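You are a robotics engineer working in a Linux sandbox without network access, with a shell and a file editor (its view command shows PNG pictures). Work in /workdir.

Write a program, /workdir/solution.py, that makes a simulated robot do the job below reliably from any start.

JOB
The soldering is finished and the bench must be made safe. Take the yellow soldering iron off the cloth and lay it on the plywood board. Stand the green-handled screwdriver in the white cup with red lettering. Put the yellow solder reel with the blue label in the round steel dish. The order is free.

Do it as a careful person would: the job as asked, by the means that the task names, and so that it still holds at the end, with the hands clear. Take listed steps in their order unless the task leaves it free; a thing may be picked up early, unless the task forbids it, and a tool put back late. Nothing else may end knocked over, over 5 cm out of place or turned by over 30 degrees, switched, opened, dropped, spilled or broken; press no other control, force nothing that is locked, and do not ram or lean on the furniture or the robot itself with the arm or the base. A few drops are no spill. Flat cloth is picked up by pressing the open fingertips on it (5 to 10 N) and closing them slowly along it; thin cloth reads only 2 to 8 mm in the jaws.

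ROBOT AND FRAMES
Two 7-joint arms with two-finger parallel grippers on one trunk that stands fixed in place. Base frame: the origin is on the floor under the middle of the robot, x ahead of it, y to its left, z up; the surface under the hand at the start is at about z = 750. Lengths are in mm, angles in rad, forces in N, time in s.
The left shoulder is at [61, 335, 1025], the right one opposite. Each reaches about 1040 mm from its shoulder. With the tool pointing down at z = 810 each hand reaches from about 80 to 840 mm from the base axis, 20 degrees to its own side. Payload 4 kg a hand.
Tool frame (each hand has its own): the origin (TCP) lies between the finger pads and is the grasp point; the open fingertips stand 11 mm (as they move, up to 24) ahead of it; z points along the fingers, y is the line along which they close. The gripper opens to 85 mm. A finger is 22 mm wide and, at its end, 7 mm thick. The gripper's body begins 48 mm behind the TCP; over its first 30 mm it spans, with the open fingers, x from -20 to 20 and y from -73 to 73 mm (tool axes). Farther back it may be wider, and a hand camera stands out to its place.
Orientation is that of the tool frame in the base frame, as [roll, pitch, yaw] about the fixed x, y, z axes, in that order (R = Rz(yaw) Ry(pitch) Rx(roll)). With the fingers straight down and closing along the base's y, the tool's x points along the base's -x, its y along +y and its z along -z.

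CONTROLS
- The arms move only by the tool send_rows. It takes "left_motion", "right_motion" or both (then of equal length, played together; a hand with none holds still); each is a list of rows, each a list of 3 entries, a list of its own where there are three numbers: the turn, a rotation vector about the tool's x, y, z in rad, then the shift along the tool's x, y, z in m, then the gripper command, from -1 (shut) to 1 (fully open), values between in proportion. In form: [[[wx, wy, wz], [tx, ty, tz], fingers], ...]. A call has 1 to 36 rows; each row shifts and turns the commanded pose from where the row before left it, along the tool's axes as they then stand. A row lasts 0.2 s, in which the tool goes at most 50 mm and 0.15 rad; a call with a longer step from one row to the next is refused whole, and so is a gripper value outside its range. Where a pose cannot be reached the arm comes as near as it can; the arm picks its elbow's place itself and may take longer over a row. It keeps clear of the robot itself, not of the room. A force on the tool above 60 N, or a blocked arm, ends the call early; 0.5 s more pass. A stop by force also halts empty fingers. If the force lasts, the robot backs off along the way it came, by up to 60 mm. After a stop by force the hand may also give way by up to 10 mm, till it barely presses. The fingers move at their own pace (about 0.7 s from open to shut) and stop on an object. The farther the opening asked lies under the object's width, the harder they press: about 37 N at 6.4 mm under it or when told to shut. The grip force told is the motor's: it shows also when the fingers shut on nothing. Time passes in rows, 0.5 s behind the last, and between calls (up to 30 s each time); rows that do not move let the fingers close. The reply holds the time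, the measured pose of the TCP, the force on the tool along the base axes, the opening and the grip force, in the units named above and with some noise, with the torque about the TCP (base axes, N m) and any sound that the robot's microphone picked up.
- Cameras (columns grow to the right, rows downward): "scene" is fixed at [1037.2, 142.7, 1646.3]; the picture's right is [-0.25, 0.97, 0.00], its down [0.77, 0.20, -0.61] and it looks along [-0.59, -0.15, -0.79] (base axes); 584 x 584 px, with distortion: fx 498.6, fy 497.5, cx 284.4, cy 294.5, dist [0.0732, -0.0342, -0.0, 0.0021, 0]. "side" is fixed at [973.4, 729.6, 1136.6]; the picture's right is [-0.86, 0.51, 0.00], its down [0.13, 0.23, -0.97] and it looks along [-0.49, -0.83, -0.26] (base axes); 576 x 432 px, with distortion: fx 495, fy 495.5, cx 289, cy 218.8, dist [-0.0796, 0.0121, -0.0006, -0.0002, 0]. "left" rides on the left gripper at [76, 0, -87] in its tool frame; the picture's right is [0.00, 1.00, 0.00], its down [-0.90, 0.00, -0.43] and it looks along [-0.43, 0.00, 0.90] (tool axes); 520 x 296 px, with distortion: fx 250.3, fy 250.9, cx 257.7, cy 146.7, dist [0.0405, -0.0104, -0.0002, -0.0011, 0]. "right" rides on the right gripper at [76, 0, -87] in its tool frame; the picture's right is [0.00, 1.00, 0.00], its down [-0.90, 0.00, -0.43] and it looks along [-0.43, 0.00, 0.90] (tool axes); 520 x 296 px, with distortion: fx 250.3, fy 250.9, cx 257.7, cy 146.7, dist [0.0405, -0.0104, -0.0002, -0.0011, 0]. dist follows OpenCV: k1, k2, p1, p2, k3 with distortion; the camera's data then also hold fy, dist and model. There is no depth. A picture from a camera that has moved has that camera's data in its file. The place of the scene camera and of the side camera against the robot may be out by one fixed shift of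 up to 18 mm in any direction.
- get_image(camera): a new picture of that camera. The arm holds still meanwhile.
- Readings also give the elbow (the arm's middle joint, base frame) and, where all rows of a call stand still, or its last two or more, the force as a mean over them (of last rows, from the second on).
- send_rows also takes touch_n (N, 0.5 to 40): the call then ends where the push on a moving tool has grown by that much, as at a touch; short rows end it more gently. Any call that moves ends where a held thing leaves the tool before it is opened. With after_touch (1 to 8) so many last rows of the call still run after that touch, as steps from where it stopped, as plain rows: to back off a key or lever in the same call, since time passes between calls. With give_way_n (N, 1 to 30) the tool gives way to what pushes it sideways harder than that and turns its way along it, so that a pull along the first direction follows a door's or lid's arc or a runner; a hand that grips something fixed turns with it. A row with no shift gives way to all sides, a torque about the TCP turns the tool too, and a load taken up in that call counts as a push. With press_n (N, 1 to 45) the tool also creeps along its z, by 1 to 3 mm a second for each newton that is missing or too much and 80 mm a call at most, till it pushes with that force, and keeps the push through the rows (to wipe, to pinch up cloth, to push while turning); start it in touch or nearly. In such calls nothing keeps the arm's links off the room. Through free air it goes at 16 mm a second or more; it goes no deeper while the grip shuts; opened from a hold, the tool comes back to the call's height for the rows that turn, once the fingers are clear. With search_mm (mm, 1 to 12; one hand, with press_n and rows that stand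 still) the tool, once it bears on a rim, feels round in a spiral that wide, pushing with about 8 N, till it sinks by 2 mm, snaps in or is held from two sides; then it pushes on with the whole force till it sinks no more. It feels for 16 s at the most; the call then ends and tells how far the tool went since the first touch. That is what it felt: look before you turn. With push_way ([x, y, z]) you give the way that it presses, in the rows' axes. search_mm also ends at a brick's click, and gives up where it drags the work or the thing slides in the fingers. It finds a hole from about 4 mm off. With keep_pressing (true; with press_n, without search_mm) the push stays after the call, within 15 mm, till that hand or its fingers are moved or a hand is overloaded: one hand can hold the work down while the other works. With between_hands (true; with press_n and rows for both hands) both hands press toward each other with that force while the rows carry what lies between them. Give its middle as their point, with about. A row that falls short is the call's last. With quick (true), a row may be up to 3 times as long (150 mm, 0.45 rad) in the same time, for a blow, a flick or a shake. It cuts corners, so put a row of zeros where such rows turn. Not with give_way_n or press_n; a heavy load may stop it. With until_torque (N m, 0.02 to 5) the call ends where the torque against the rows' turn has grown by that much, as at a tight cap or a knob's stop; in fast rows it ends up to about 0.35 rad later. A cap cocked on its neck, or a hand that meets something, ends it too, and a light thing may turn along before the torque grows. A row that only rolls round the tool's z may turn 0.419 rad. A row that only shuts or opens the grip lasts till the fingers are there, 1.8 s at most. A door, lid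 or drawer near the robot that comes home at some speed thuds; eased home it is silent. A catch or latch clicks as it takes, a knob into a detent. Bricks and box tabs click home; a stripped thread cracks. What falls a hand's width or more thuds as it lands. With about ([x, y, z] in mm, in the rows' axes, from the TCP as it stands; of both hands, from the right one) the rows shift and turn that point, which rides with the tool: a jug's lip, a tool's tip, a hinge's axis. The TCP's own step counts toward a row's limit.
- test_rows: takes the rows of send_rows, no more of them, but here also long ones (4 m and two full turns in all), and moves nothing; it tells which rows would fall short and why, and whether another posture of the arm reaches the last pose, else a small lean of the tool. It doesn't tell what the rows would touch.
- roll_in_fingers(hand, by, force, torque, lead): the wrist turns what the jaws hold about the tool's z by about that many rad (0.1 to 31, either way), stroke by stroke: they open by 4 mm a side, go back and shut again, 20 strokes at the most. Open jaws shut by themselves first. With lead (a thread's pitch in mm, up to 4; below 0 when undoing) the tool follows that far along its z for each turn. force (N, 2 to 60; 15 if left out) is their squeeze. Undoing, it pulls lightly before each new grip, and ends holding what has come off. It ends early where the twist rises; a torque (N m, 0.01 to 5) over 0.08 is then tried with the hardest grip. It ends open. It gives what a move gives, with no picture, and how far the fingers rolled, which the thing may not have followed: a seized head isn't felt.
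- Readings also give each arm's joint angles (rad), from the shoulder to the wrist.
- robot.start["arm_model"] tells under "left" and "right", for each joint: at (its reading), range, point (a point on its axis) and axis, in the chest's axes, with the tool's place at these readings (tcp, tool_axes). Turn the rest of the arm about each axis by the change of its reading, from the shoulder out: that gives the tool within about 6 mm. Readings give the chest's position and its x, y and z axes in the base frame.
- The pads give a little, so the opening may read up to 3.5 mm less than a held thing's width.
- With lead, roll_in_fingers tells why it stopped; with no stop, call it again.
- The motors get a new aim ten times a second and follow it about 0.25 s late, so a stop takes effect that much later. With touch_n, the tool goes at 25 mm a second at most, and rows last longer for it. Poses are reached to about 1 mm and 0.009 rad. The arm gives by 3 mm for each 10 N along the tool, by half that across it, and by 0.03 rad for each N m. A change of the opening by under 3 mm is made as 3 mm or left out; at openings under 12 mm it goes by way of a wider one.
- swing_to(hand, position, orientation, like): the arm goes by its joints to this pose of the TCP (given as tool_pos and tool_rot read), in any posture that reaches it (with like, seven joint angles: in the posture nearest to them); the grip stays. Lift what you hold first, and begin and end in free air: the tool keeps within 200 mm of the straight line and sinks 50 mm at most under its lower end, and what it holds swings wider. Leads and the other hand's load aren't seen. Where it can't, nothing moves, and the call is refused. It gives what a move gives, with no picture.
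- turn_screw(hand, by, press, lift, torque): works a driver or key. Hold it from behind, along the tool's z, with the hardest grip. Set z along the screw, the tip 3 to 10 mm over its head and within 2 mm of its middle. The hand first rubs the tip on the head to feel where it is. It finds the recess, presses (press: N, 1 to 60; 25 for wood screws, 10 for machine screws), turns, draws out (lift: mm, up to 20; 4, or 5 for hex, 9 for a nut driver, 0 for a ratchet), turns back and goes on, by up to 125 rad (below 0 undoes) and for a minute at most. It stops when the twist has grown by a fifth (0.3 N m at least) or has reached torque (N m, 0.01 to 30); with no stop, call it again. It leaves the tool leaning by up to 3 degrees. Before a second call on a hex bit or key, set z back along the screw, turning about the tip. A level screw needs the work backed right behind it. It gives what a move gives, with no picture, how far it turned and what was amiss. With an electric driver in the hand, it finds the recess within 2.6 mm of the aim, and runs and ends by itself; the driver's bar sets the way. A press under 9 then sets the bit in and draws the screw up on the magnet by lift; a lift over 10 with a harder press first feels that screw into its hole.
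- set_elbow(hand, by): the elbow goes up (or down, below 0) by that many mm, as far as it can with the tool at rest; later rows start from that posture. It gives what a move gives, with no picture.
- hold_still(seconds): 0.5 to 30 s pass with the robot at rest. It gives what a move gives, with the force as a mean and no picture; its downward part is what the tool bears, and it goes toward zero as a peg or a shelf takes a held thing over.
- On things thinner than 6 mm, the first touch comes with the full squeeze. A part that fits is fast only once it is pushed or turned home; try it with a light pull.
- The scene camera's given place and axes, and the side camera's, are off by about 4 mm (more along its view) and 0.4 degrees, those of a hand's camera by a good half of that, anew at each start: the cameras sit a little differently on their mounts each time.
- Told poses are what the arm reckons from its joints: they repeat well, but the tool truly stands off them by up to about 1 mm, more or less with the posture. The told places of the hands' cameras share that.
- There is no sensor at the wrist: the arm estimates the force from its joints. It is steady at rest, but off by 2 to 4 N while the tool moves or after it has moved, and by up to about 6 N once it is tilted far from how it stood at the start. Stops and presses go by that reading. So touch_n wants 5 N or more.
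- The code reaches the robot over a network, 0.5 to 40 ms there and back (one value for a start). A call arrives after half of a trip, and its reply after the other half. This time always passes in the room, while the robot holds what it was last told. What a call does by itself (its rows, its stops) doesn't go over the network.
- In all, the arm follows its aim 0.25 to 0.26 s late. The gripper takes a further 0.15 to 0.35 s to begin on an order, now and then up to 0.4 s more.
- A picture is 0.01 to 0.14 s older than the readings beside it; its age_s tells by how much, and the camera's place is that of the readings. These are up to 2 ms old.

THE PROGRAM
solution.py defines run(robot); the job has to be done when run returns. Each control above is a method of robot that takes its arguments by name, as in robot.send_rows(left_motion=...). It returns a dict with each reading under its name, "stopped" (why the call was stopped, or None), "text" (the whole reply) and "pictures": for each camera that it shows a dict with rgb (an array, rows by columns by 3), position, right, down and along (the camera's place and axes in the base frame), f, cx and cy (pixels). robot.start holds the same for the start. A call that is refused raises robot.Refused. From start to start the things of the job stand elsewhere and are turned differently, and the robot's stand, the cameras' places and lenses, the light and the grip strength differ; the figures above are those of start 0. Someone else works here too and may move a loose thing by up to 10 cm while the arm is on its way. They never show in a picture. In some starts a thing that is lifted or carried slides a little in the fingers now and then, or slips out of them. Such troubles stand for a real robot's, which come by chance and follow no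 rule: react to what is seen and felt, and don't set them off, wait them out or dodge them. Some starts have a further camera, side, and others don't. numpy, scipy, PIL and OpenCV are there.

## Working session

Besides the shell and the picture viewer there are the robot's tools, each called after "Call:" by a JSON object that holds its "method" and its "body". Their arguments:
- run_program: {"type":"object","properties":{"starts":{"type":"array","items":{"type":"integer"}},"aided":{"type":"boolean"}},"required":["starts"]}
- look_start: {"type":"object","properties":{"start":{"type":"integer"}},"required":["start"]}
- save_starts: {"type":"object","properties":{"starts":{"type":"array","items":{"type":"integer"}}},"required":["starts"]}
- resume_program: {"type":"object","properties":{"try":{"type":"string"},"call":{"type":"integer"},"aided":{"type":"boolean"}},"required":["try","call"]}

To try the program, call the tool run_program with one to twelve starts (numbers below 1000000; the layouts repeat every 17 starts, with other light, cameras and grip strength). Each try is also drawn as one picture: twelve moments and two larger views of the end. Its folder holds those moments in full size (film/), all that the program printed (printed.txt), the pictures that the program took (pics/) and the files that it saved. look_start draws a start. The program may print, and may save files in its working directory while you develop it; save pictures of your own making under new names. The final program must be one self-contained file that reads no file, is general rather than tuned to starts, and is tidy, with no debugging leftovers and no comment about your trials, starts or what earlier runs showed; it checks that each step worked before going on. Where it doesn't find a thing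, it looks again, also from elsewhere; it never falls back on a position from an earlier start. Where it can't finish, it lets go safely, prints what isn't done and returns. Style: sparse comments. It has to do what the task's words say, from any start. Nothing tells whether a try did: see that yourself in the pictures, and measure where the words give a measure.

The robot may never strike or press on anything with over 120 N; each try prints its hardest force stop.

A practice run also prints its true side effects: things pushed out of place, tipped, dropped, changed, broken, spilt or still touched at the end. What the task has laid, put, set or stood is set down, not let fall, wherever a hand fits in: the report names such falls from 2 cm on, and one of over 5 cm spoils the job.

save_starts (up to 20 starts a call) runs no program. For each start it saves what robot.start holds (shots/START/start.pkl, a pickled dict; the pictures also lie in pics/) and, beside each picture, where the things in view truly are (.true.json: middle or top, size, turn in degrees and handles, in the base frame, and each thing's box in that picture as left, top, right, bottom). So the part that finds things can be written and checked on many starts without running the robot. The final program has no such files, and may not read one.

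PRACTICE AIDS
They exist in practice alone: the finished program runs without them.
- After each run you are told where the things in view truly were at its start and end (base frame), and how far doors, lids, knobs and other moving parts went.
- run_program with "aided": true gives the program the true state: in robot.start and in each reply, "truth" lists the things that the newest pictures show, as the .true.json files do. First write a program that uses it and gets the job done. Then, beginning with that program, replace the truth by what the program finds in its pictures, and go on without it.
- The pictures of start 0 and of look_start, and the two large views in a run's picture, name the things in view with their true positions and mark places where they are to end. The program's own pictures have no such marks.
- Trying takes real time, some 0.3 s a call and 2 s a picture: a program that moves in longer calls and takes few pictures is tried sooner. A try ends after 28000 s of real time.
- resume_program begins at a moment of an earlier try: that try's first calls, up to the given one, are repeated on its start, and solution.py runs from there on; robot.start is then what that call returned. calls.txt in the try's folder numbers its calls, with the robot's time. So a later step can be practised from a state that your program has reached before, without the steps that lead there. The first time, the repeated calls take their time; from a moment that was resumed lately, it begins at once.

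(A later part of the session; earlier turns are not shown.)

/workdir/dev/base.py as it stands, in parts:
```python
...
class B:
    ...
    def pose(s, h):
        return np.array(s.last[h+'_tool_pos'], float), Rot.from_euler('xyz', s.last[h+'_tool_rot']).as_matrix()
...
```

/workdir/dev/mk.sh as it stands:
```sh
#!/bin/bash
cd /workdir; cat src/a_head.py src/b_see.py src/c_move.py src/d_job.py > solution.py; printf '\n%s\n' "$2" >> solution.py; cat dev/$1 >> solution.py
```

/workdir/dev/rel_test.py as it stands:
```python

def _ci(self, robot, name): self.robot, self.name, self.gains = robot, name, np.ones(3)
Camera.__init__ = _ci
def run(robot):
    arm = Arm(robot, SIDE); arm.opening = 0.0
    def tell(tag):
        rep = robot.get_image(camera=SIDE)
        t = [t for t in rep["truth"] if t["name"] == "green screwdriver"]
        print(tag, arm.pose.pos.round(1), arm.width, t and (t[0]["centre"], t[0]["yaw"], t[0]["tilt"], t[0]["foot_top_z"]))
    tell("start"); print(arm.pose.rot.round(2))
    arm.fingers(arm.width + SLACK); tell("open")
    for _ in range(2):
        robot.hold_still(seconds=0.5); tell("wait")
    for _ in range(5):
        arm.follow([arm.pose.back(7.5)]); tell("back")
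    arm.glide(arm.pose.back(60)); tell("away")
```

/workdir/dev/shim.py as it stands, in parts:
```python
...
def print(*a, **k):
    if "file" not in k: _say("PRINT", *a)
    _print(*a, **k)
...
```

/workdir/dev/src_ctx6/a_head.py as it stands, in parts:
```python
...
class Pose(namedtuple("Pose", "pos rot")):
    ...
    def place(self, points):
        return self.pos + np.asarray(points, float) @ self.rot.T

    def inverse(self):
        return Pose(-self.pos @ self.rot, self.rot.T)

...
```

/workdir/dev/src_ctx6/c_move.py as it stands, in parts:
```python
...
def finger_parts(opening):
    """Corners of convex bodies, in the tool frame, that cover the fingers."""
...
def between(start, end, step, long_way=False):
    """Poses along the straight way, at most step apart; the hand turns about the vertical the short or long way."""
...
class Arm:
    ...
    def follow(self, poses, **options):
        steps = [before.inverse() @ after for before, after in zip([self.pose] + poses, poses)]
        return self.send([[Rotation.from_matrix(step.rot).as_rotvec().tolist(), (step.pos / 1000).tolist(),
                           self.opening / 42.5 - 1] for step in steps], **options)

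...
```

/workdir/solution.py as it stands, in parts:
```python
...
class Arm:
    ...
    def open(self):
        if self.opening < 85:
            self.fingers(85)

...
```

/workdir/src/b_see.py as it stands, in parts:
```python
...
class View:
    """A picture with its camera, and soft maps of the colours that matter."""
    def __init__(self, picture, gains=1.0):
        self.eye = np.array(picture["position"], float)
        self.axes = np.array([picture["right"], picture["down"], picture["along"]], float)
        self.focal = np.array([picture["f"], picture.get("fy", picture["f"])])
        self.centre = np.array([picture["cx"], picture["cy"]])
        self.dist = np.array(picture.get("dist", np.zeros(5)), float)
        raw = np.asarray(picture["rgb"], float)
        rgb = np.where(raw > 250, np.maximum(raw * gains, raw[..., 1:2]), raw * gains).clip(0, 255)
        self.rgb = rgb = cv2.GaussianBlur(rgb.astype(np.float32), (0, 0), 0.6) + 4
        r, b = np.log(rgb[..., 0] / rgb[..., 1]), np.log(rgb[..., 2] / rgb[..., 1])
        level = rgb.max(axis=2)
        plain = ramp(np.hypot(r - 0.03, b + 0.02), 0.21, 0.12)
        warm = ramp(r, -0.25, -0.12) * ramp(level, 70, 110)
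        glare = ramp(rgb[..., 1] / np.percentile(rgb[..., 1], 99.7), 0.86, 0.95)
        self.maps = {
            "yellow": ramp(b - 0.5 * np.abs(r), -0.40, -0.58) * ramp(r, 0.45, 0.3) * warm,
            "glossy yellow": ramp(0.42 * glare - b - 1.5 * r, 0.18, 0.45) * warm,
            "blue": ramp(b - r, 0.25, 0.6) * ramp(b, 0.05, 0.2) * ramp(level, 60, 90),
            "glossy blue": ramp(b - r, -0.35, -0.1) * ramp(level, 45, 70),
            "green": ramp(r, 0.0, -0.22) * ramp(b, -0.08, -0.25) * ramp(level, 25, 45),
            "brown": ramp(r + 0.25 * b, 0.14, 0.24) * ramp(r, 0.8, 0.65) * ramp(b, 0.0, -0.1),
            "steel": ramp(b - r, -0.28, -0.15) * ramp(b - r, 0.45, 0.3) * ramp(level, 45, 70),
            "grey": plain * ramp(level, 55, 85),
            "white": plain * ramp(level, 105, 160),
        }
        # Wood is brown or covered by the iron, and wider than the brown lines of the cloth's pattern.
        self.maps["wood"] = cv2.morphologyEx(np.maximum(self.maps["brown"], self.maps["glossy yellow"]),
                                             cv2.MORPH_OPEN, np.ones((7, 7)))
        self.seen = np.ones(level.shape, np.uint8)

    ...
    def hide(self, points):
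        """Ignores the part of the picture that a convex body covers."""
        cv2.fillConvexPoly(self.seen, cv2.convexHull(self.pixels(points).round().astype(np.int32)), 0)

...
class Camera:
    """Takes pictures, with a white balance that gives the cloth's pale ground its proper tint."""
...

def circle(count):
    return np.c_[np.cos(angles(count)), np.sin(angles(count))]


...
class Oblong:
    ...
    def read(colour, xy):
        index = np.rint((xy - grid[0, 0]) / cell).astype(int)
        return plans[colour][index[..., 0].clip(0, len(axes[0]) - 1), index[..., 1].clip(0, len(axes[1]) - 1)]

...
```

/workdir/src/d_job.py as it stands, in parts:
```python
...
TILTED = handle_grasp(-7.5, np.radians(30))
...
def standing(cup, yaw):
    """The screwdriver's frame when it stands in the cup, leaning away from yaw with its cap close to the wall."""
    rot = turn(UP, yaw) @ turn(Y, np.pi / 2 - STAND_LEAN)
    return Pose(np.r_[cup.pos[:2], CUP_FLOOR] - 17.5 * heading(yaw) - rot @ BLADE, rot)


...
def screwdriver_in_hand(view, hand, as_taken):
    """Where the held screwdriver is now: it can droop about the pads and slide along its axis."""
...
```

View /workdir/viz/v.png

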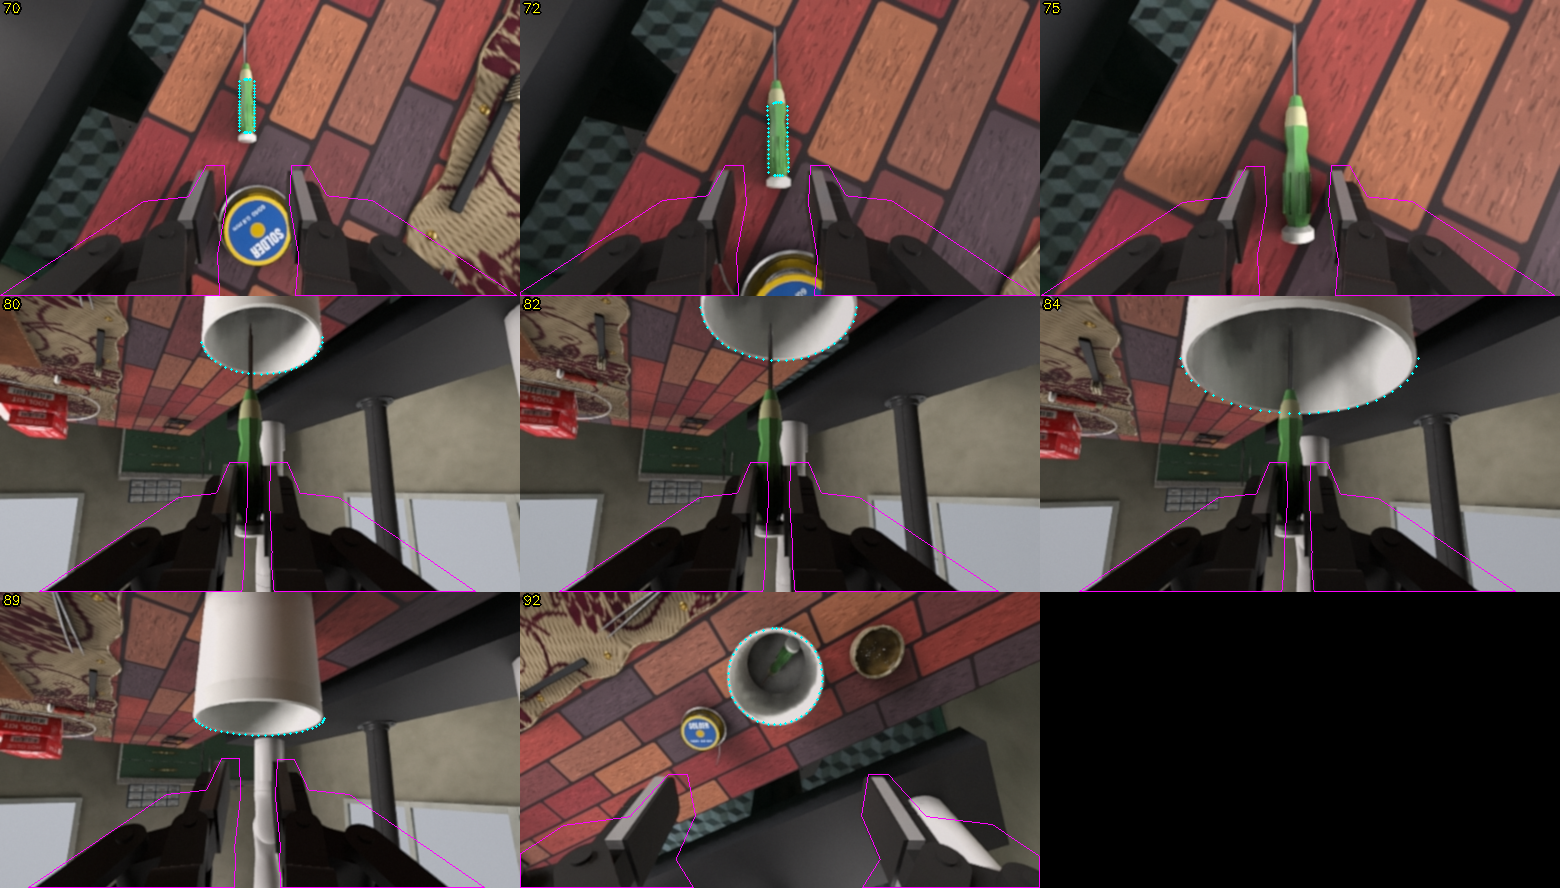

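```bash
cd /workdir && python3 - <<'EOF'
p='src/b_see.py'; s=open(p).read()
old='''        self.maps = {
'''
new='''        # The glossy colours also take in what a lamp's glare has washed out.
        self.maps = {
'''
assert s.count(old)==1; s=s.replace(old,new)
old='''def circle(count):'''
p2='src/d_job.py'; d=open(p2).read()
old='''    """The screwdriver's frame when it stands in the cup, leaning away from yaw with its cap close to the wall."""
'''
new='''    """The screwdriver's frame in the cup: leaning away from yaw, close to the wall, so that its tip won't skid."""
'''
assert old in d; d=d.replace(old,new)
open(p,'w').write(s); open(p2,'w').write(d)
EOF
cat build.sh; ./build.sh final; awk 'length>120' solution.py; python3 -m pyflakes solution.py 2>&1 | head; grep -n "truth\|open(\|pickle\|_say" solution.py; grep -n "^# ---" -B2 -A2 solution.py | head -60; wc -l solution.py; md5sum solution.py
```

```text
#!/bin/sh
cd /workdir
cat src/*.py > solution.py
[ "$1" = final ] || cat dev/shim.py >> solution.py
python3 -m py_compile solution.py
python3.13: No module named pyflakes
505:    def open(self):
641:            arm.open()
660:        arm.open()
77-
78-
79:# ---------------------------------------------------------------- seeing
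80-
81-CLOTH_TINT = np.array([1.158, 1.0, 0.816])
--
327-
328-
329:# ---------------------------------------------------------------- moving
330-
331-CAMERA = np.array([76.0, 0.0, -87.0])
--
575-
576-
577:# ---------------------------------------------------------------- the bench
578-
579-BULK = {"cup": (50, TABLE + 107), "reel": (28, TABLE + 28), "dish": (34, TABLE + 15)}
--
795-
796-
797:# ---------------------------------------------------------------- the iron
798-
799-IRON_MIDDLE = np.array([39.0, 18.0, 0.0])
--
851-
852-
853:# ---------------------------------------------------------------- the reel
854-
855-DISH_FLOOR = 5.0
--
941-
942-
943:# ---------------------------------------------------------------- the screwdriver
944-
945-PINCH, BLADE = -13.0 * X, 79.0 * X
--
1106-
1107-
1108:# ---------------------------------------------------------------- the job
1109-
1110-STEPS = [
1142 solution.py
d9edd8a54fcd9b5541b4458057ce4603  solution.py
```

Call:
{"method": "run_program", "body": {"starts": [67,68,69,70,71,72,73,74,75,76]}}

```text
start 67: the program ran to its end; ended at 217 s after 109 calls; force stops 0; side effects: none; picture: runs/034_start67/film.png
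truly, at the start (base frame, mm): soldering iron middle [804.0, 115.0, 762.0], turned 90.0 degrees; plywood work board middle [644.0, 30.0, 761.0], turned 90.0 degrees; green screwdriver middle [266.0, 25.0, 756.0], turned -37.0 degrees; white tool cup middle [403.0, -89.0, 803.0], turned -35.0 degrees; solder reel middle [362.0, 309.0, 763.0], turned 133.0 degrees; steel parts dish middle [398.0, 182.0, 757.0], turned 5.0 degrees; red glue box middle [625.0, 410.0, 810.0], turned 95.0 degrees; red tool kit box middle [640.0, 402.0, 771.0], turned 84.0 degrees; white usb cable middle [674.0, 440.0, 754.0]; red screwdriver middle [525.0, 225.0, 756.0], turned 160.0 degrees; dark phone mid-frame middle [300.0, 450.0, 753.0], turned 90.0 degrees; white charger middle [754.0, 388.0, 762.0], turned 180.0 degrees; blue cable box middle [782.0, 498.0, 762.0], turned -174.0 degrees; speaker power key middle [860.0, 390.0, 828.0], slid to -0.0 (shut 0.0, open 1.0); speaker minus key middle [869.0, 412.0, 828.0], slid to -0.0 (shut 0.0, open 1.0); speaker plus key middle [877.0, 430.0, 828.0], slid to -0.0 (shut 0.0, open 1.0)
truly, at the end (base frame, mm): soldering iron middle [639.0, 22.0, 777.0], turned 94.0 degrees; plywood work board middle [644.0, 30.0, 761.0], turned 90.0 degrees; green screwdriver middle [420.0, -114.0, 809.0], turned 138.0 degrees; white tool cup middle [403.0, -89.0, 803.0], turned -35.0 degrees; solder reel middle [408.0, 193.0, 768.0], turned 134.0 degrees; steel parts dish middle [398.0, 182.0, 757.0], turned 5.0 degrees; dark phone mid-frame middle [300.0, 450.0, 753.0], turned 90.0 degrees; flux tin middle [330.0, -350.0, 760.0], turned 90.0 degrees; white adaptor box middle [515.0, -600.0, 780.0], turned 86.0 degrees; red glue box middle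 [625.0, 410.0, 810.0], turned 95.0 degrees; pale phone mid-frame middle [540.0, -330.0, 753.0], turned 95.0 degrees
truly, parts that move: speaker power key slides from 0 (shut) to 1 (open) mm: -0 at the start, -0 to -0 on the way, -0 at the end; speaker minus key slides from 0 (shut) to 1 (open) mm: -0 at the start, -0 to -0 on the way, -0 at the end; speaker plus key slides from 0 (shut) to 1 (open) mm: -0 at the start, -0 to -0 on the way, -0 at the end; tweezers leg turns from 0 (shut) to 5 (open) degrees: -0 at the start, -0 to -0 on the way, -0 at the end
All three things are in their places.

start 68: the program ran to its end; ended at 300 s after 144 calls; force stops 0; side effects: none; picture: runs/034_start68/film.png
truly, at the start (base frame, mm): soldering iron middle [854.0, 65.0, 762.0], turned 90.0 degrees; plywood work board middle [694.0, -20.0, 761.0], turned 90.0 degrees; green screwdriver middle [472.0, -157.0, 756.0], turned 148.0 degrees; white tool cup middle [342.0, -108.0, 803.0], turned 13.0 degrees; solder reel middle [323.0, 194.0, 763.0], turned 86.0 degrees; steel parts dish middle [403.0, 108.0, 757.0], turned -59.0 degrees; steel tweezers middle [564.0, -160.0, 754.0], turned 93.0 degrees; tweezers leg middle [570.0, -170.0, 754.0], turned to -0.0 degrees (shut 0.0, open 5.0)
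truly, at the end (base frame, mm): soldering iron middle [694.0, -21.0, 778.0], turned 91.0 degrees; plywood work board middle [694.0, -20.0, 761.0], turned 90.0 degrees; green screwdriver middle [367.0, -44.0, 809.0], turned 41.0 degrees; white tool cup middle [389.0, -25.0, 803.0], turned 15.0 degrees; solder reel middle [420.0, 106.0, 768.0], turned 83.0 degrees; steel parts dish middle [405.0, 108.0, 757.0], turned -59.0 degrees; flux tin middle [380.0, -400.0, 760.0], turned 90.0 degrees; dark phone mid-frame middle [350.0, 400.0, 753.0], turned 90.0 degrees; white adaptor box middle [565.0, -650.0, 780.0], turned 86.0 degrees
truly, parts that move: tweezers leg turns from 0 (shut) to 5 (open) degrees: -0 at the start, -0 to -0 on the way, -0 at the end
stand_screwdriver: it slipped out of the fingers
All three things are in their places.

start 69: the program ran to its end; ended at 267 s after 141 calls; force stops 0; side effects: none; picture: runs/034_start69/film.png
truly, at the start (base frame, mm): soldering iron middle [804.0, 115.0, 762.0], turned 90.0 degrees; plywood work board middle [644.0, 30.0, 761.0], turned 90.0 degrees; green screwdriver middle [232.0, 4.0, 756.0], turned -103.0 degrees; white tool cup middle [344.0, -154.0, 803.0], turned -129.0 degrees; solder reel middle [447.0, 337.0, 763.0], turned 11.0 degrees; steel parts dish middle [392.0, 195.0, 757.0], turned 95.0 degrees; red glue box middle [625.0, 410.0, 810.0], turned 95.0 degrees; red screwdriver middle [525.0, 225.0, 756.0], turned 160.0 degrees; dark phone mid-frame middle [300.0, 450.0, 753.0], turned 90.0 degrees; red tool kit box middle [640.0, 402.0, 771.0], turned 84.0 degrees; steel tweezers middle [514.0, -110.0, 754.0], turned 93.0 degrees; tweezers leg middle [520.0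, -120.0, 754.0], turned to -0.0 degrees (shut 0.0, open 5.0); black board brush middle [505.0, 65.0, 758.0], turned 87.0 degrees; white usb cable middle [674.0, 440.0, 754.0]
truly, at the end (base frame, mm): soldering iron middle [642.0, 24.0, 778.0], turned 90.0 degrees; plywood work board middle [644.0, 30.0, 761.0], turned 90.0 degrees; green screwdriver middle [363.0, -179.0, 809.0], turned 142.0 degrees; white tool cup middle [344.0, -154.0, 803.0], turned -128.0 degrees; solder reel middle [393.0, 182.0, 768.0], turned 8.0 degrees; steel parts dish middle [391.0, 197.0, 757.0], turned 94.0 degrees; dark phone mid-frame middle [300.0, 450.0, 753.0], turned 90.0 degrees; flux tin middle [330.0, -350.0, 760.0], turned 90.0 degrees; white adaptor box middle [515.0, -600.0, 780.0], turned 86.0 degrees; red glue box middle [625.0, 410.0, 810.0], turned 95.0 degrees; pale phone mid-frame middle [540.0, -330.0, 753.0], turned 95.0 degrees
truly, parts that move: tweezers leg turns from 0 (shut) to 5 (open) degrees: -0 at the start, -0 to -0 on the way, -0 at the end
lay_iron: it slipped out of the fingers
put_reel: the reel has moved
All three things are in their places.

start 70: the program ran to its end; ended at 240 s after 120 calls; force stops 0; side effects: none; picture: runs/034_start70/film.png
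truly, at the start (base frame, mm): soldering iron middle [804.0, 165.0, 762.0], turned 90.0 degrees; plywood work board middle [644.0, 80.0, 761.0], turned 90.0 degrees; green screwdriver middle [278.0, 48.0, 756.0], turned -45.0 degrees; white tool cup middle [425.0, -322.0, 803.0], turned -2.0 degrees; solder reel middle [422.0, 406.0, 763.0], turned -179.0 degrees; steel parts dish middle [405.0, 160.0, 757.0], turned -11.0 degrees; steel tweezers middle [514.0, -60.0, 754.0], turned 93.0 degrees; tweezers leg middle [520.0, -70.0, 754.0], turned to -0.0 degrees (shut 0.0, open 5.0); red screwdriver middle [525.0, 275.0, 756.0], turned 160.0 degrees; red glue box middle [625.0, 460.0, 810.0], turned 95.0 degrees; pale phone mid-frame middle [540.0, -280.0, 753.0], turned 95.0 degrees; flux tin middle [330.0, -300.0, 760.0], turned 90.0 degrees; black board brush middle [505.0, 115.0, 758.0], turned 87.0 degrees; red tool kit box middle [640.0, 452.0, 771.0], turned 84.0 degrees; iron stand middle [733.0, -103.0, 792.0], turned 90.0 degrees; dark phone mid-frame middle [300.0, 500.0, 753.0], turned 90.0 degrees
truly, at the end (base frame, mm): soldering iron middle [643.0, 77.0, 778.0], turned 91.0 degrees; plywood work board middle [644.0, 80.0, 761.0], turned 90.0 degrees; green screwdriver middle [430.0, -353.0, 809.0], turned 117.0 degrees; white tool cup middle [425.0, -322.0, 803.0], turned -2.0 degrees; solder reel middle [406.0, 175.0, 768.0], turned 168.0 degrees; steel parts dish middle [403.0, 160.0, 757.0], turned -11.0 degrees; dark phone mid-frame middle [300.0, 500.0, 753.0], turned 90.0 degrees; white adaptor box middle [515.0, -550.0, 780.0], turned 86.0 degrees; flux tin middle [330.0, -300.0, 760.0], turned 90.0 degrees; red glue box middle [625.0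, 460.0, 810.0], turned 95.0 degrees
truly, parts that move: tweezers leg turns from 0 (shut) to 5 (open) degrees: -0 at the start, -0 to -0 on the way, -0 at the end; red main switch turns from -12 (shut) to 12 (open) degrees: 12 at the start, 12 to 12 on the way, 12 at the end
put_reel: the reel has moved
All three things are in their places.

start 71: the program ran to its end; ended at 216 s after 112 calls; force stops 0; side effects: none; picture: runs/034_start71/film.png
truly, at the start (base frame, mm): soldering iron middle [804.0, 115.0, 762.0], turned 90.0 degrees; plywood work board middle [644.0, 30.0, 761.0], turned 90.0 degrees; green screwdriver middle [345.0, -63.0, 756.0], turned 73.0 degrees; white tool cup middle [263.0, -218.0, 803.0], turned -72.0 degrees; solder reel middle [275.0, 245.0, 763.0], turned 59.0 degrees; steel parts dish middle [374.0, 136.0, 757.0], turned 62.0 degrees; steel tweezers middle [514.0, -110.0, 754.0], turned 93.0 degrees; tweezers leg middle [520.0, -120.0, 754.0], turned to -0.0 degrees (shut 0.0, open 5.0); red screwdriver middle [525.0, 225.0, 756.0], turned 160.0 degrees; red glue box middle [625.0, 410.0, 810.0], turned 95.0 degrees; red tool kit box middle [640.0, 402.0, 771.0], turned 84.0 degrees; black board brush middle [505.0, 65.0, 758.0], turned 87.0 degrees; pale phone mid-frame middle [540.0, -330.0, 753.0], turned 95.0 degrees; flux tin middle [330.0, -350.0, 760.0], turned 90.0 degrees; iron stand middle [733.0, -153.0, 792.0], turned 90.0 degrees; dark phone mid-frame middle [300.0, 450.0, 753.0], turned 90.0 degrees
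truly, at the end (base frame, mm): soldering iron middle [641.0, 23.0, 777.0], turned 91.0 degrees; plywood work board middle [644.0, 30.0, 761.0], turned 90.0 degrees; green screwdriver middle [236.0, -231.0, 809.0], turned 5.0 degrees; white tool cup middle [263.0, -218.0, 803.0], turned -72.0 degrees; solder reel middle [386.0, 129.0, 768.0], turned 59.0 degrees; steel parts dish middle [373.0, 137.0, 757.0], turned 62.0 degrees; dark phone mid-frame middle [300.0, 450.0, 753.0], turned 90.0 degrees; flux tin middle [330.0, -350.0, 760.0], turned 90.0 degrees; white adaptor box middle [515.0, -600.0, 780.0], turned 86.0 degrees; red glue box middle [625.0, 410.0, 810.0], turned 95.0 degrees; pale phone mid-frame middle [540.0, -330.0, 753.0], turned 95.0 degrees
truly, parts that move: tweezers leg turns from 0 (shut) to 5 (open) degrees: -0 at the start, -0 to -0 on the way, -0 at the end
All three things are in their places.

start 72: the program ran to its end; ended at 214 s after 110 calls; force stops 0; side effects: none; picture: runs/034_start72/film.png
truly, at the start (base frame, mm): soldering iron middle [804.0, 115.0, 762.0], turned 90.0 degrees; plywood work board middle [644.0, 30.0, 761.0], turned 90.0 degrees; green screwdriver middle [355.0, -27.0, 756.0], turned 97.0 degrees; white tool cup middle [335.0, -177.0, 803.0], turned -102.0 degrees; solder reel middle [260.0, 195.0, 763.0], turned 7.0 degrees; steel parts dish middle [446.0, -84.0, 757.0], turned -72.0 degrees; pale phone mid-frame middle [540.0, -330.0, 753.0], turned 95.0 degrees; steel tweezers middle [514.0, -110.0, 754.0], turned 93.0 degrees; tweezers leg middle [520.0, -120.0, 754.0], turned to -0.0 degrees (shut 0.0, open 5.0); flux tin middle [330.0, -350.0, 760.0], turned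 90.0 degrees; iron stand middle [733.0, -153.0, 792.0], turned 90.0 degrees; brass wool middle [739.0, -153.0, 764.0], turned 90.0 degrees; small white cable box middle [665.0, -495.0, 765.0], turned 162.0 degrees; blue main board middle [735.0, -70.0, 751.0], turned 62.0 degrees; tip sponge middle [789.0, -153.0, 760.0]; black board brush middle [505.0, 65.0, 758.0], turned 87.0 degrees
truly, at the end (base frame, mm): soldering iron middle [642.0, 27.0, 778.0], turned 91.0 degrees; plywood work board middle [644.0, 30.0, 761.0], turned 90.0 degrees; green screwdriver middle [342.0, -206.0, 809.0], turned 110.0 degrees; white tool cup middle [335.0, -177.0, 803.0], turned -102.0 degrees; solder reel middle [444.0, -98.0, 768.0], turned -8.0 degrees; steel parts dish middle [446.0, -83.0, 757.0], turned -72.0 degrees; dark phone mid-frame middle [300.0, 450.0, 753.0], turned 90.0 degrees; flux tin middle [330.0, -350.0, 760.0], turned 90.0 degrees; white adaptor box middle [515.0, -600.0, 780.0], turned 86.0 degrees; red glue box middle [625.0, 410.0, 810.0], turned 95.0 degrees; pale phone mid-frame middle [540.0, -330.0, 753.0], turned 95.0 degrees
truly, parts that move: tweezers leg turns from 0 (shut) to 5 (open) degrees: -0 at the start, -0 to -0 on the way, -0 at the end
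All three things are in their places.

start 73: the program ran to its end; ended at 193 s after 95 calls; force stops 0; side effects: none; picture: runs/034_start73/film.png
truly, at the start (base frame, mm): soldering iron middle [804.0, 165.0, 762.0], turned 90.0 degrees; plywood work board middle [644.0, 80.0, 761.0], turned 90.0 degrees; green screwdriver middle [344.0, 174.0, 756.0], turned 106.0 degrees; white tool cup middle [272.0, -30.0, 803.0], turned 117.0 degrees; solder reel middle [283.0, 293.0, 763.0], turned 34.0 degrees; steel parts dish middle [394.0, 393.0, 757.0], turned -32.0 degrees; white adaptor box middle [515.0, -550.0, 780.0], turned 86.0 degrees; small white cable box middle [665.0, -445.0, 765.0], turned 162.0 degrees; red glue box middle [625.0, 460.0, 810.0], turned 95.0 degrees; red main switch middle [783.0, -487.0, 818.0], turned to 12.0 degrees (shut -12.0, open 12.0); pale phone mid-frame middle [540.0, -280.0, 753.0], turned 95.0 degrees; red tool kit box middle [640.0, 452.0, 771.0], turned 84.0 degrees; dark phone mid-frame middle [300.0, 500.0, 753.0], turned 90.0 degrees; flux tin middle [330.0, -300.0, 760.0], turned 90.0 degrees; red screwdriver middle [525.0, 275.0, 756.0], turned 160.0 degrees; white usb cable middle [674.0, 490.0, 754.0]
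truly, at the end (base frame, mm): soldering iron middle [644.0, 74.0, 778.0], turned 91.0 degrees; plywood work board middle [644.0, 80.0, 761.0], turned 90.0 degrees; green screwdriver middle [244.0, -12.0, 810.0], turned -33.0 degrees; white tool cup middle [271.0, -29.0, 803.0], turned 116.0 degrees; solder reel middle [387.0, 378.0, 768.0], turned -26.0 degrees; steel parts dish middle [394.0, 392.0, 757.0], turned -32.0 degrees; dark phone mid-frame middle [300.0, 500.0, 753.0], turned 90.0 degrees; white adaptor box middle [515.0, -550.0, 780.0], turned 86.0 degrees; flux tin middle [330.0, -300.0, 760.0], turned 90.0 degrees; red glue box middle [625.0, 460.0, 810.0], turned 95.0 degrees
truly, parts that move: red main switch turns from -12 (shut) to 12 (open) degrees: 12 at the start, 12 to 12 on the way, 12 at the end; tweezers leg turns from 0 (shut) to 5 (open) degrees: -0 at the start, -0 to -0 on the way, -0 at the end
All three things are in their places.

start 74: the program ran to its end; ended at 226 s after 113 calls; force stops 0; side effects: none; picture: runs/034_start74/film.png
truly, at the start (base frame, mm): soldering iron middle [804.0, 115.0, 762.0], turned 90.0 degrees; plywood work board middle [644.0, 30.0, 761.0], turned 90.0 degrees; green screwdriver middle [372.0, 158.0, 756.0], turned 175.0 degrees; white tool cup middle [293.0, -241.0, 803.0], turned -104.0 degrees; solder reel middle [271.0, 94.0, 763.0], turned -86.0 degrees; steel parts dish middle [390.0, 34.0, 757.0], turned 70.0 degrees; red screwdriver middle [525.0, 225.0, 756.0], turned 160.0 degrees; black board brush middle [505.0, 65.0, 758.0], turned 87.0 degrees; steel tweezers middle [514.0, -110.0, 754.0], turned 93.0 degrees; tweezers leg middle [520.0,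 -120.0, 754.0], turned to -0.0 degrees (shut 0.0, open 5.0); red glue box middle [625.0, 410.0, 810.0], turned 95.0 degrees
truly, at the end (base frame, mm): soldering iron middle [641.0, 28.0, 777.0], turned 91.0 degrees; plywood work board middle [644.0, 30.0, 761.0], turned 90.0 degrees; green screwdriver middle [295.0, -239.0, 795.0], turned 93.0 degrees; white tool cup middle [292.0, -240.0, 803.0], turned -104.0 degrees; solder reel middle [378.0, 35.0, 768.0], turned -96.0 degrees; steel parts dish middle [394.0, 34.0, 757.0], turned 70.0 degrees; dark phone mid-frame middle [300.0, 450.0, 753.0], turned 90.0 degrees; flux tin middle [330.0, -350.0, 760.0], turned 90.0 degrees; white adaptor box middle [515.0, -600.0, 780.0], turned 86.0 degrees; red glue box middle [625.0, 410.0, 810.0], turned 95.0 degrees; pale phone mid-frame middle [540.0, -330.0, 753.0], turned 95.0 degrees
truly, parts that move: tweezers leg turns from 0 (shut) to 5 (open) degrees: -0 at the start, -0 to -0 on the way, -0 at the end
All three things are in their places.

start 75: the program ran to its end; ended at 223 s after 113 calls; force stops 0; side effects: none; picture: runs/034_start75/film.png
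truly, at the start (base frame, mm): soldering iron middle [804.0, 115.0, 762.0], turned 90.0 degrees; plywood work board middle [644.0, 30.0, 761.0], turned 90.0 degrees; green screwdriver middle [283.0, -216.0, 756.0], turned -150.0 degrees; white tool cup middle [391.0, -113.0, 803.0], turned 90.0 degrees; solder reel middle [372.0, 243.0, 763.0], turned -126.0 degrees; steel parts dish middle [355.0, 141.0, 757.0], turned -172.0 degrees; steel tweezers middle [514.0, -110.0, 754.0], turned 93.0 degrees; tweezers leg middle [520.0, -120.0, 754.0], turned to -0.0 degrees (shut 0.0, open 5.0); pale phone mid-frame middle [540.0, -330.0, 753.0], turned 95.0 degrees; flux tin middle [330.0, -350.0, 760.0], turned 90.0 degrees; black board brush middle [505.0, 65.0, 758.0], turned 87.0 degrees; red screwdriver middle [525.0, 225.0, 756.0], turned 160.0 degrees; iron stand middle [733.0, -153.0, 792.0], turned 90.0 degrees
truly, at the end (base frame, mm): soldering iron middle [643.0, 23.0, 778.0], turned 91.0 degrees; plywood work board middle [644.0, 30.0, 761.0], turned 90.0 degrees; green screwdriver middle [370.0, -133.0, 809.0], turned 23.0 degrees; white tool cup middle [391.0, -113.0, 803.0], turned 90.0 degrees; solder reel middle [344.0, 152.0, 768.0], turned -127.0 degrees; steel parts dish middle [356.0, 143.0, 757.0], turned -171.0 degrees; dark phone mid-frame middle [300.0, 450.0, 753.0], turned 90.0 degrees; flux tin middle [330.0, -350.0, 760.0], turned 90.0 degrees; white adaptor box middle [515.0, -600.0, 780.0], turned 86.0 degrees; red glue box middle [625.0, 410.0, 810.0], turned 95.0 degrees; pale phone mid-frame middle [540.0, -330.0, 753.0], turned 95.0 degrees
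truly, parts that move: tweezers leg turns from 0 (shut) to 5 (open) degrees: -0 at the start, -0 to -0 on the way, -0 at the end
All three things are in their places.

start 76: the program ran to its end; ended at 190 s after 98 calls; force stops 0; side effects: none; picture: runs/034_start76/film.png
truly, at the start (base frame, mm): soldering iron middle [804.0, 115.0, 762.0], turned 90.0 degrees; plywood work board middle [644.0, 30.0, 761.0], turned 90.0 degrees; green screwdriver middle [272.0, 56.0, 756.0], turned 145.0 degrees; white tool cup middle [329.0, -115.0, 803.0], turned -41.0 degrees; solder reel middle [406.0, 405.0, 763.0], turned 176.0 degrees; steel parts dish middle [373.0, 13.0, 757.0], turned -81.0 degrees; steel tweezers middle [514.0, -110.0, 754.0], turned 93.0 degrees; tweezers leg middle [520.0, -120.0, 754.0], turned to -0.0 degrees (shut 0.0, open 5.0); black board brush middle [505.0, 65.0, 758.0], turned 87.0 degrees; red screwdriver middle [525.0, 225.0, 756.0], turned 160.0 degrees
truly, at the end (base frame, mm): soldering iron middle [641.0, 22.0, 778.0], turned 91.0 degrees; plywood work board middle [644.0, 30.0, 761.0], turned 90.0 degrees; green screwdriver middle [303.0, -93.0, 809.0], turned -37.0 degrees; white tool cup middle [325.0, -112.0, 803.0], turned -40.0 degrees; solder reel middle [382.0, 25.0, 768.0], turned 146.0 degrees; steel parts dish middle [373.0, 13.0, 757.0], turned -81.0 degrees; dark phone mid-frame middle [300.0, 450.0, 753.0], turned 90.0 degrees; flux tin middle [330.0, -350.0, 760.0], turned 90.0 degrees; white adaptor box middle [515.0, -600.0, 780.0], turned 86.0 degrees; red glue box middle [625.0, 410.0, 810.0], turned 95.0 degrees; pale phone mid-frame middle [540.0, -330.0, 753.0], turned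 95.0 degrees
truly, parts that move: tweezers leg turns from 0 (shut) to 5 (open) degrees: -0 at the start, -0 to -0 on the way, -0 at the end
All three things are in their places.
```

View /workdir/runs/034_start68/film.png

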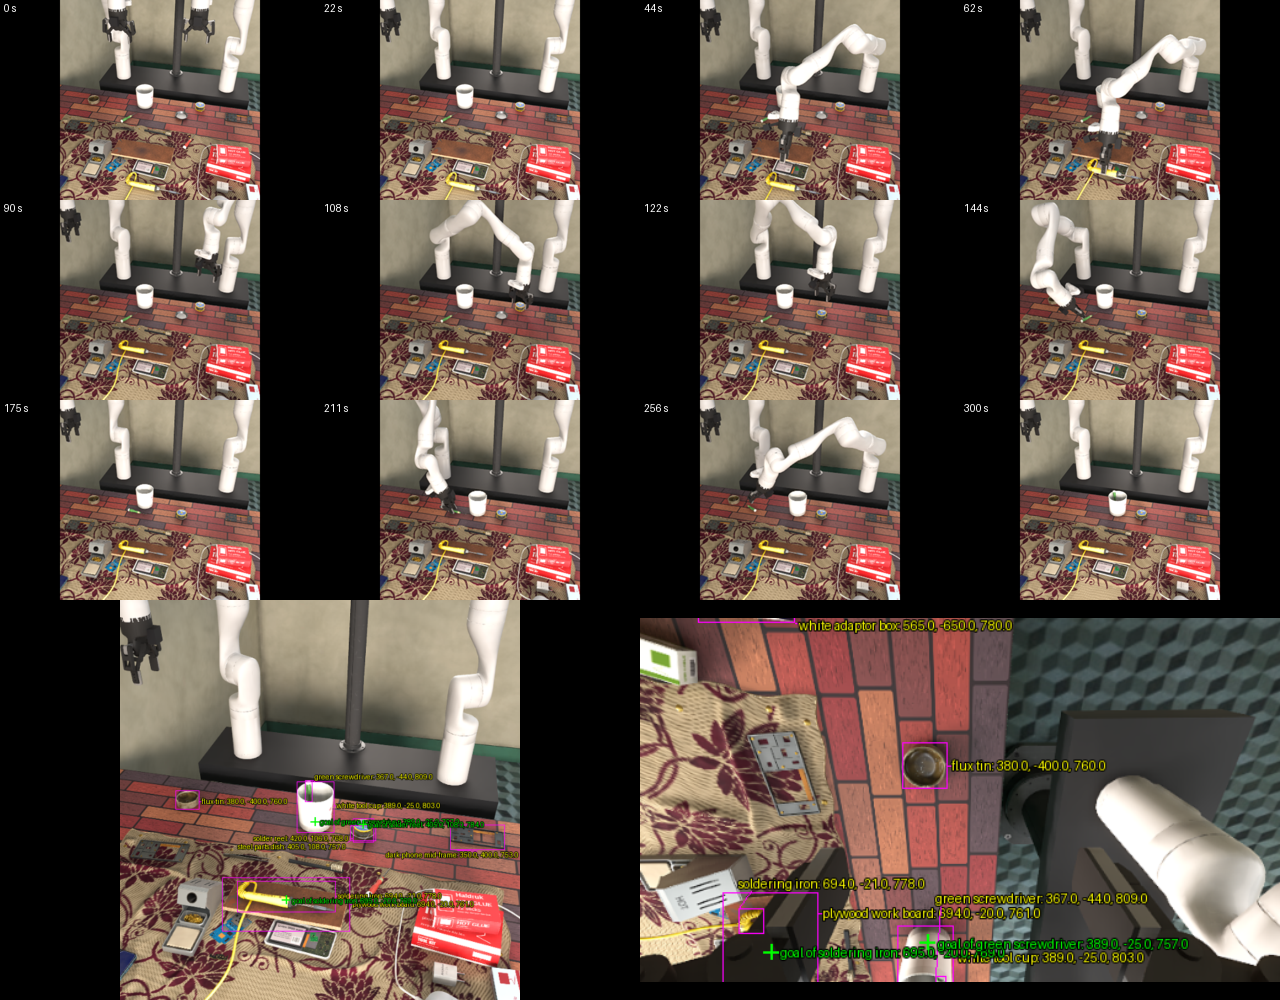

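View /workdir/runs/034_start74/film.png

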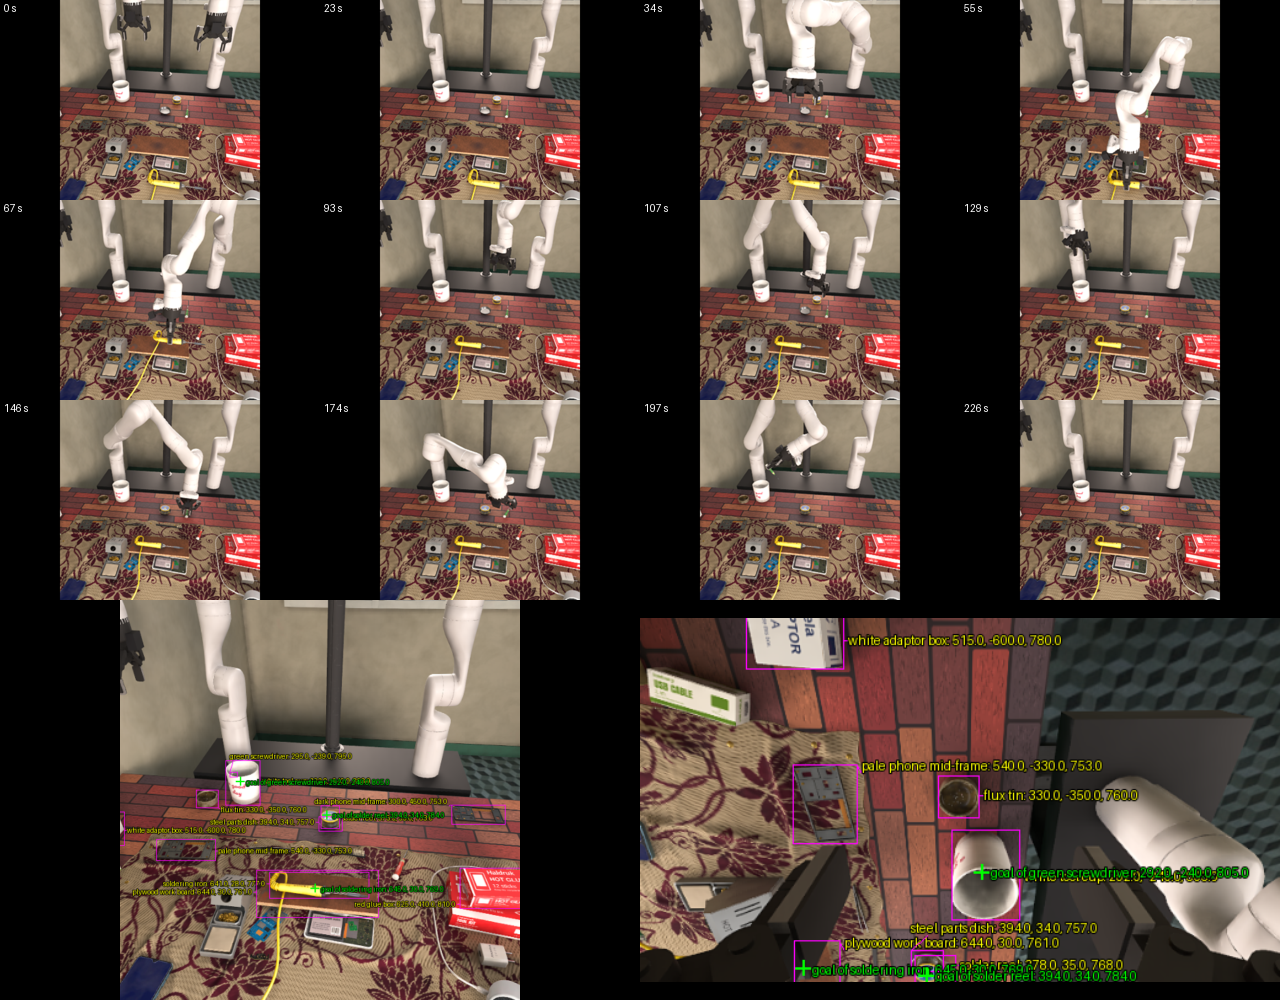

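```bash
cd /workdir && cp solution.py dev/final_v1.py; ls runs/034_start68/pics | grep png | tr '\n' ' '; echo; ls runs/034_start74/pics | grep png | tr '\n' ' '; tail -16 runs/034_start74/calls.txt
```

```text
000_left.png 000_right.png 000_scene.png 000_side.png 005_scene.png 006_left.png 007_right.png 009_left.png 012_left.png 014_left.png 019_left.png 021_left.png 025_left.png 043_left.png 045_left.png 048_left.png 055_right.png 057_right.png 061_right.png 065_right.png 068_right.png 076_right.png 078_right.png 081_right.png 086_right.png 089_right.png 092_right.png 099_right.png 103_right.png 105_right.png 111_left.png 113_left.png 115_left.png 121_right.png 123_right.png 127_right.png 139_right.png 141_right.png 143_right.png 150_left.png 152_left.png 155_left.png 161_left.png 163_left.png 166_left.png 171_left.png 
000_left.png 000_right.png 000_scene.png 000_side.png 005_scene.png 006_left.png 007_right.png 010_left.png 013_left.png 015_left.png 020_left.png 023_left.png 027_left.png 045_left.png 047_left.png 050_left.png 056_right.png 058_right.png 062_right.png 067_right.png 069_right.png 077_right.png 080_right.png 082_right.png 086_right.png 088_right.png 092_right.png 104_right.png 106_right.png 111_right.png 113_right.png 117_right.png 122_right.png 124_right.png 126_right.png 128_right.png 134_right.png 137_right.png 98 197.3 s get_image
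99 199.6 s send_rows
100 199.7 s get_image
101 201.1 s send_rows
102 201.2 s get_image
103 204.8 s send_rows
104 204.9 s get_image
105 206.8 s send_rows
106 210.4 s send_rows
107 211.7 s send_rows
108 213.9 s send_rows
109 213.9 s get_image
110 215.5 s send_rows
111 220.7 s send_rows
112 220.7 s get_image
113 225.5 s swing_to
```

```bash
cd /workdir && dev/mk.sh rel_test.py 'SIDE,SLACK="right",7'
```

```text
(no output)
```

Call:
{"method": "resume_program", "body": {"try": "034_start74", "call": 106, "aided": true}}

```text
start 74: the program ran to its end; ended at 219 s after 19 calls; force stops 0; side effects: none; picture: runs/035_start74/film.png
truly, at the start (base frame, mm): soldering iron middle [804.0, 115.0, 762.0], turned 90.0 degrees; plywood work board middle [644.0, 30.0, 761.0], turned 90.0 degrees; green screwdriver middle [372.0, 158.0, 756.0], turned 175.0 degrees; white tool cup middle [293.0, -241.0, 803.0], turned -104.0 degrees; solder reel middle [271.0, 94.0, 763.0], turned -86.0 degrees; steel parts dish middle [390.0, 34.0, 757.0], turned 70.0 degrees; red screwdriver middle [525.0, 225.0, 756.0], turned 160.0 degrees; black board brush middle [505.0, 65.0, 758.0], turned 87.0 degrees; steel tweezers middle [514.0, -110.0, 754.0], turned 93.0 degrees; tweezers leg middle [520.0, -120.0, 754.0], turned to -0.0 degrees (shut 0.0, open 5.0); red glue box middle [625.0, 410.0, 810.0], turned 95.0 degrees
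truly, at the end (base frame, mm): soldering iron middle [641.0, 28.0, 777.0], turned 91.0 degrees; plywood work board middle [644.0, 30.0, 761.0], turned 90.0 degrees; green screwdriver middle [295.0, -240.0, 795.0], turned 93.0 degrees; white tool cup middle [292.0, -240.0, 803.0], turned -104.0 degrees; solder reel middle [378.0, 35.0, 768.0], turned -96.0 degrees; steel parts dish middle [394.0, 34.0, 757.0], turned 70.0 degrees; flux tin middle [330.0, -350.0, 760.0], turned 90.0 degrees; steel tweezers middle [514.0, -110.0, 754.0], turned 93.0 degrees; tweezers leg middle [520.0, -120.0, 754.0], turned to -0.0 degrees (shut 0.0, open 5.0); pale phone mid-frame middle [540.0, -330.0, 753.0], turned 95.0 degrees; dark phone mid-frame middle [300.0, 450.0, 753.0], turned 90.0 degrees; black board brush middle [505.0, 65.0, 758.0], turned 87.0 degrees; red glue box middle [625.0, 410.0, 810.0], turned 95.0 degrees
truly, parts that move: tweezers leg turns from 0 (shut) to 5 (open) degrees: -0 at the start, -0 to -0 on the way, -0 at the end
start [ 295.6 -246.1  856.4] 14.0 ([296.0, -246.0, 813.0], 105.0, 69, [757.0, 868.0])
[[-0.11  0.97  0.23]
 [ 0.41  0.26 -0.87]
 [-0.91  0.   -0.42]]
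open [ 295.1 -246.4  857.2] 21.6 ([296.0, -240.0, 795.0], 93.0, 77, [747.0, 843.0])
wait [ 295.1 -246.4  857.2] 21.6 ([296.0, -240.0, 795.0], 93.0, 77, [747.0, 843.0])
wait [ 295.1 -246.4  857.2] 21.6 ([296.0, -240.0, 795.0], 93.0, 77, [747.0, 843.0])
back [ 293.  -239.5  859.4] 21.6 ([295.0, -240.0, 795.0], 93.0, 77, [747.0, 843.0])
back [ 291.2 -232.6  862.3] 21.6 ([295.0, -240.0, 795.0], 93.0, 77, [747.0, 843.0])
back [ 289.7 -226.5  865.8] 21.6 ([295.0, -240.0, 795.0], 93.0, 77, [747.0, 843.0])
back [ 288.  -219.6  868.8] 21.6 ([295.0, -240.0, 795.0], 93.0, 77, [747.0, 843.0])
back [ 286.5 -213.3  872.1] 21.6 ([295.0, -240.0, 795.0], 93.0, 77, [747.0, 843.0])
away [ 272.2 -160.5  896.9] 21.6 ([295.0, -240.0, 795.0], 93.0, 77, [747.0, 843.0])
```

```bash
cd /workdir && ./build.sh final && python3 - <<'EOF'
import cv2,numpy as np
ims=[cv2.imread(f'/workdir/runs/034_start74/pics/{n}_right.png') for n in ('117','122','124','126','128','137')]
cv2.imwrite('/workdir/viz/v.png',np.vstack([np.hstack(ims[:3]),np.hstack(ims[3:])]))
EOF
```

```text
(no output)
```

View /workdir/viz/v.png

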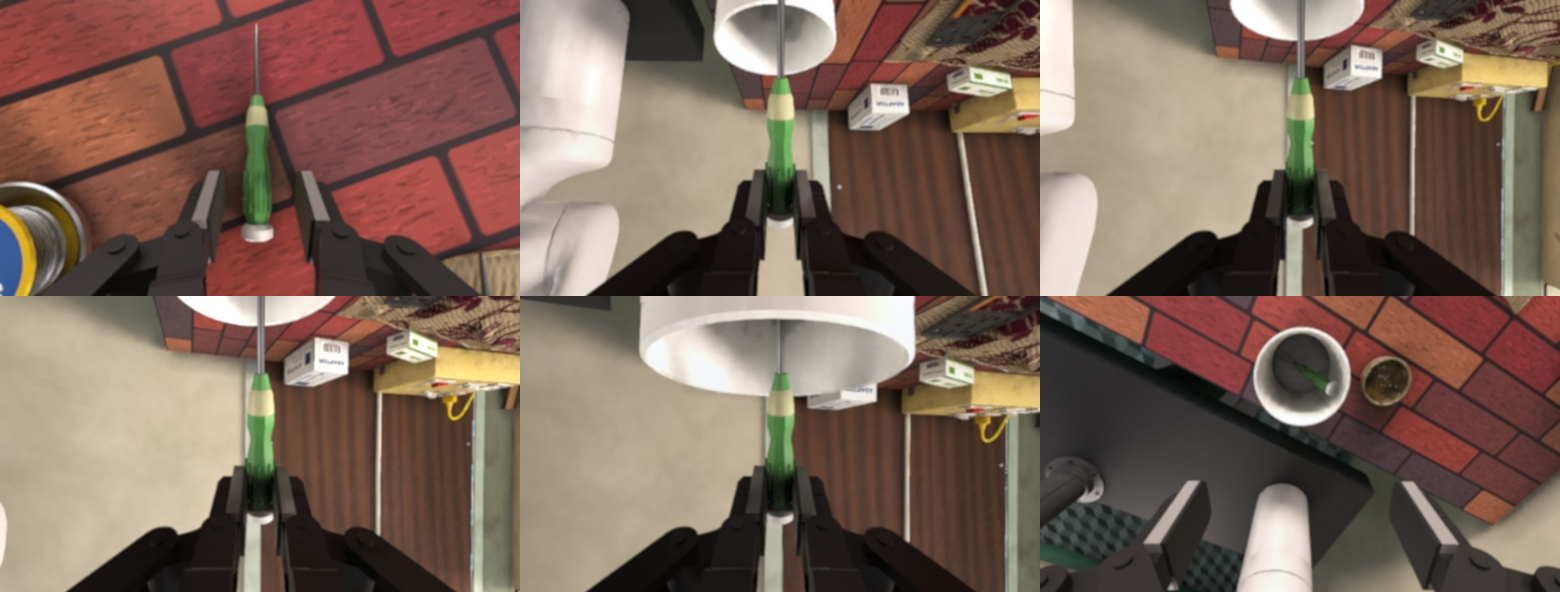

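```bash
cd /workdir && cat > dev/rel_test3.py <<'EOF'

def _ci(self, robot, name): self.robot, self.name, self.gains = robot, name, np.ones(3)
Camera.__init__ = _ci
import pickle
def run(robot):
    arm = Arm(robot, SIDE); arm.opening = 0.0
    out = []
    def tell(tag):
        rep = robot.get_image(camera=SIDE)
        t = [t for t in rep["truth"] if t["name"] == "green screwdriver"]
        view = View(rep["pictures"][SIDE])
        for part in finger_parts(arm.width): view.hide(arm.pose.place(part))
        est = arm.pose @ screwdriver_in_hand(view, arm.pose, TILTED.inverse())
        print(tag, arm.pose.pos.round(1), arm.width, t and (t[0]["centre"], t[0]["yaw"], t[0]["tilt"], t[0]["foot_top_z"]), "est", est.place(23 * X).round(1), np.degrees(np.arccos(-est.rot[2, 0])).round(1))
        out.append(dict(n=len(out), side=SIDE, pic=dict(rep["pictures"][SIDE]), truth=rep["truth"], pos=arm.pose.pos, rot=arm.pose.rot, width=arm.width, gains=1.0, asks=[]))
    tell("start"); print(arm.pose.rot.round(2))
    for z in (890, 875, 868, 862, 858):
        hit = arm.follow(between(arm.pose, Pose(np.r_[295.6, -246.1, z], arm.pose.rot), 2.0), touch_n=6); tell(hit)
    pickle.dump(out, open("views.pkl", "wb"))
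EOF
dev/mk.sh rel_test3.py 'SIDE="right"'
```

```text
(no output)
```

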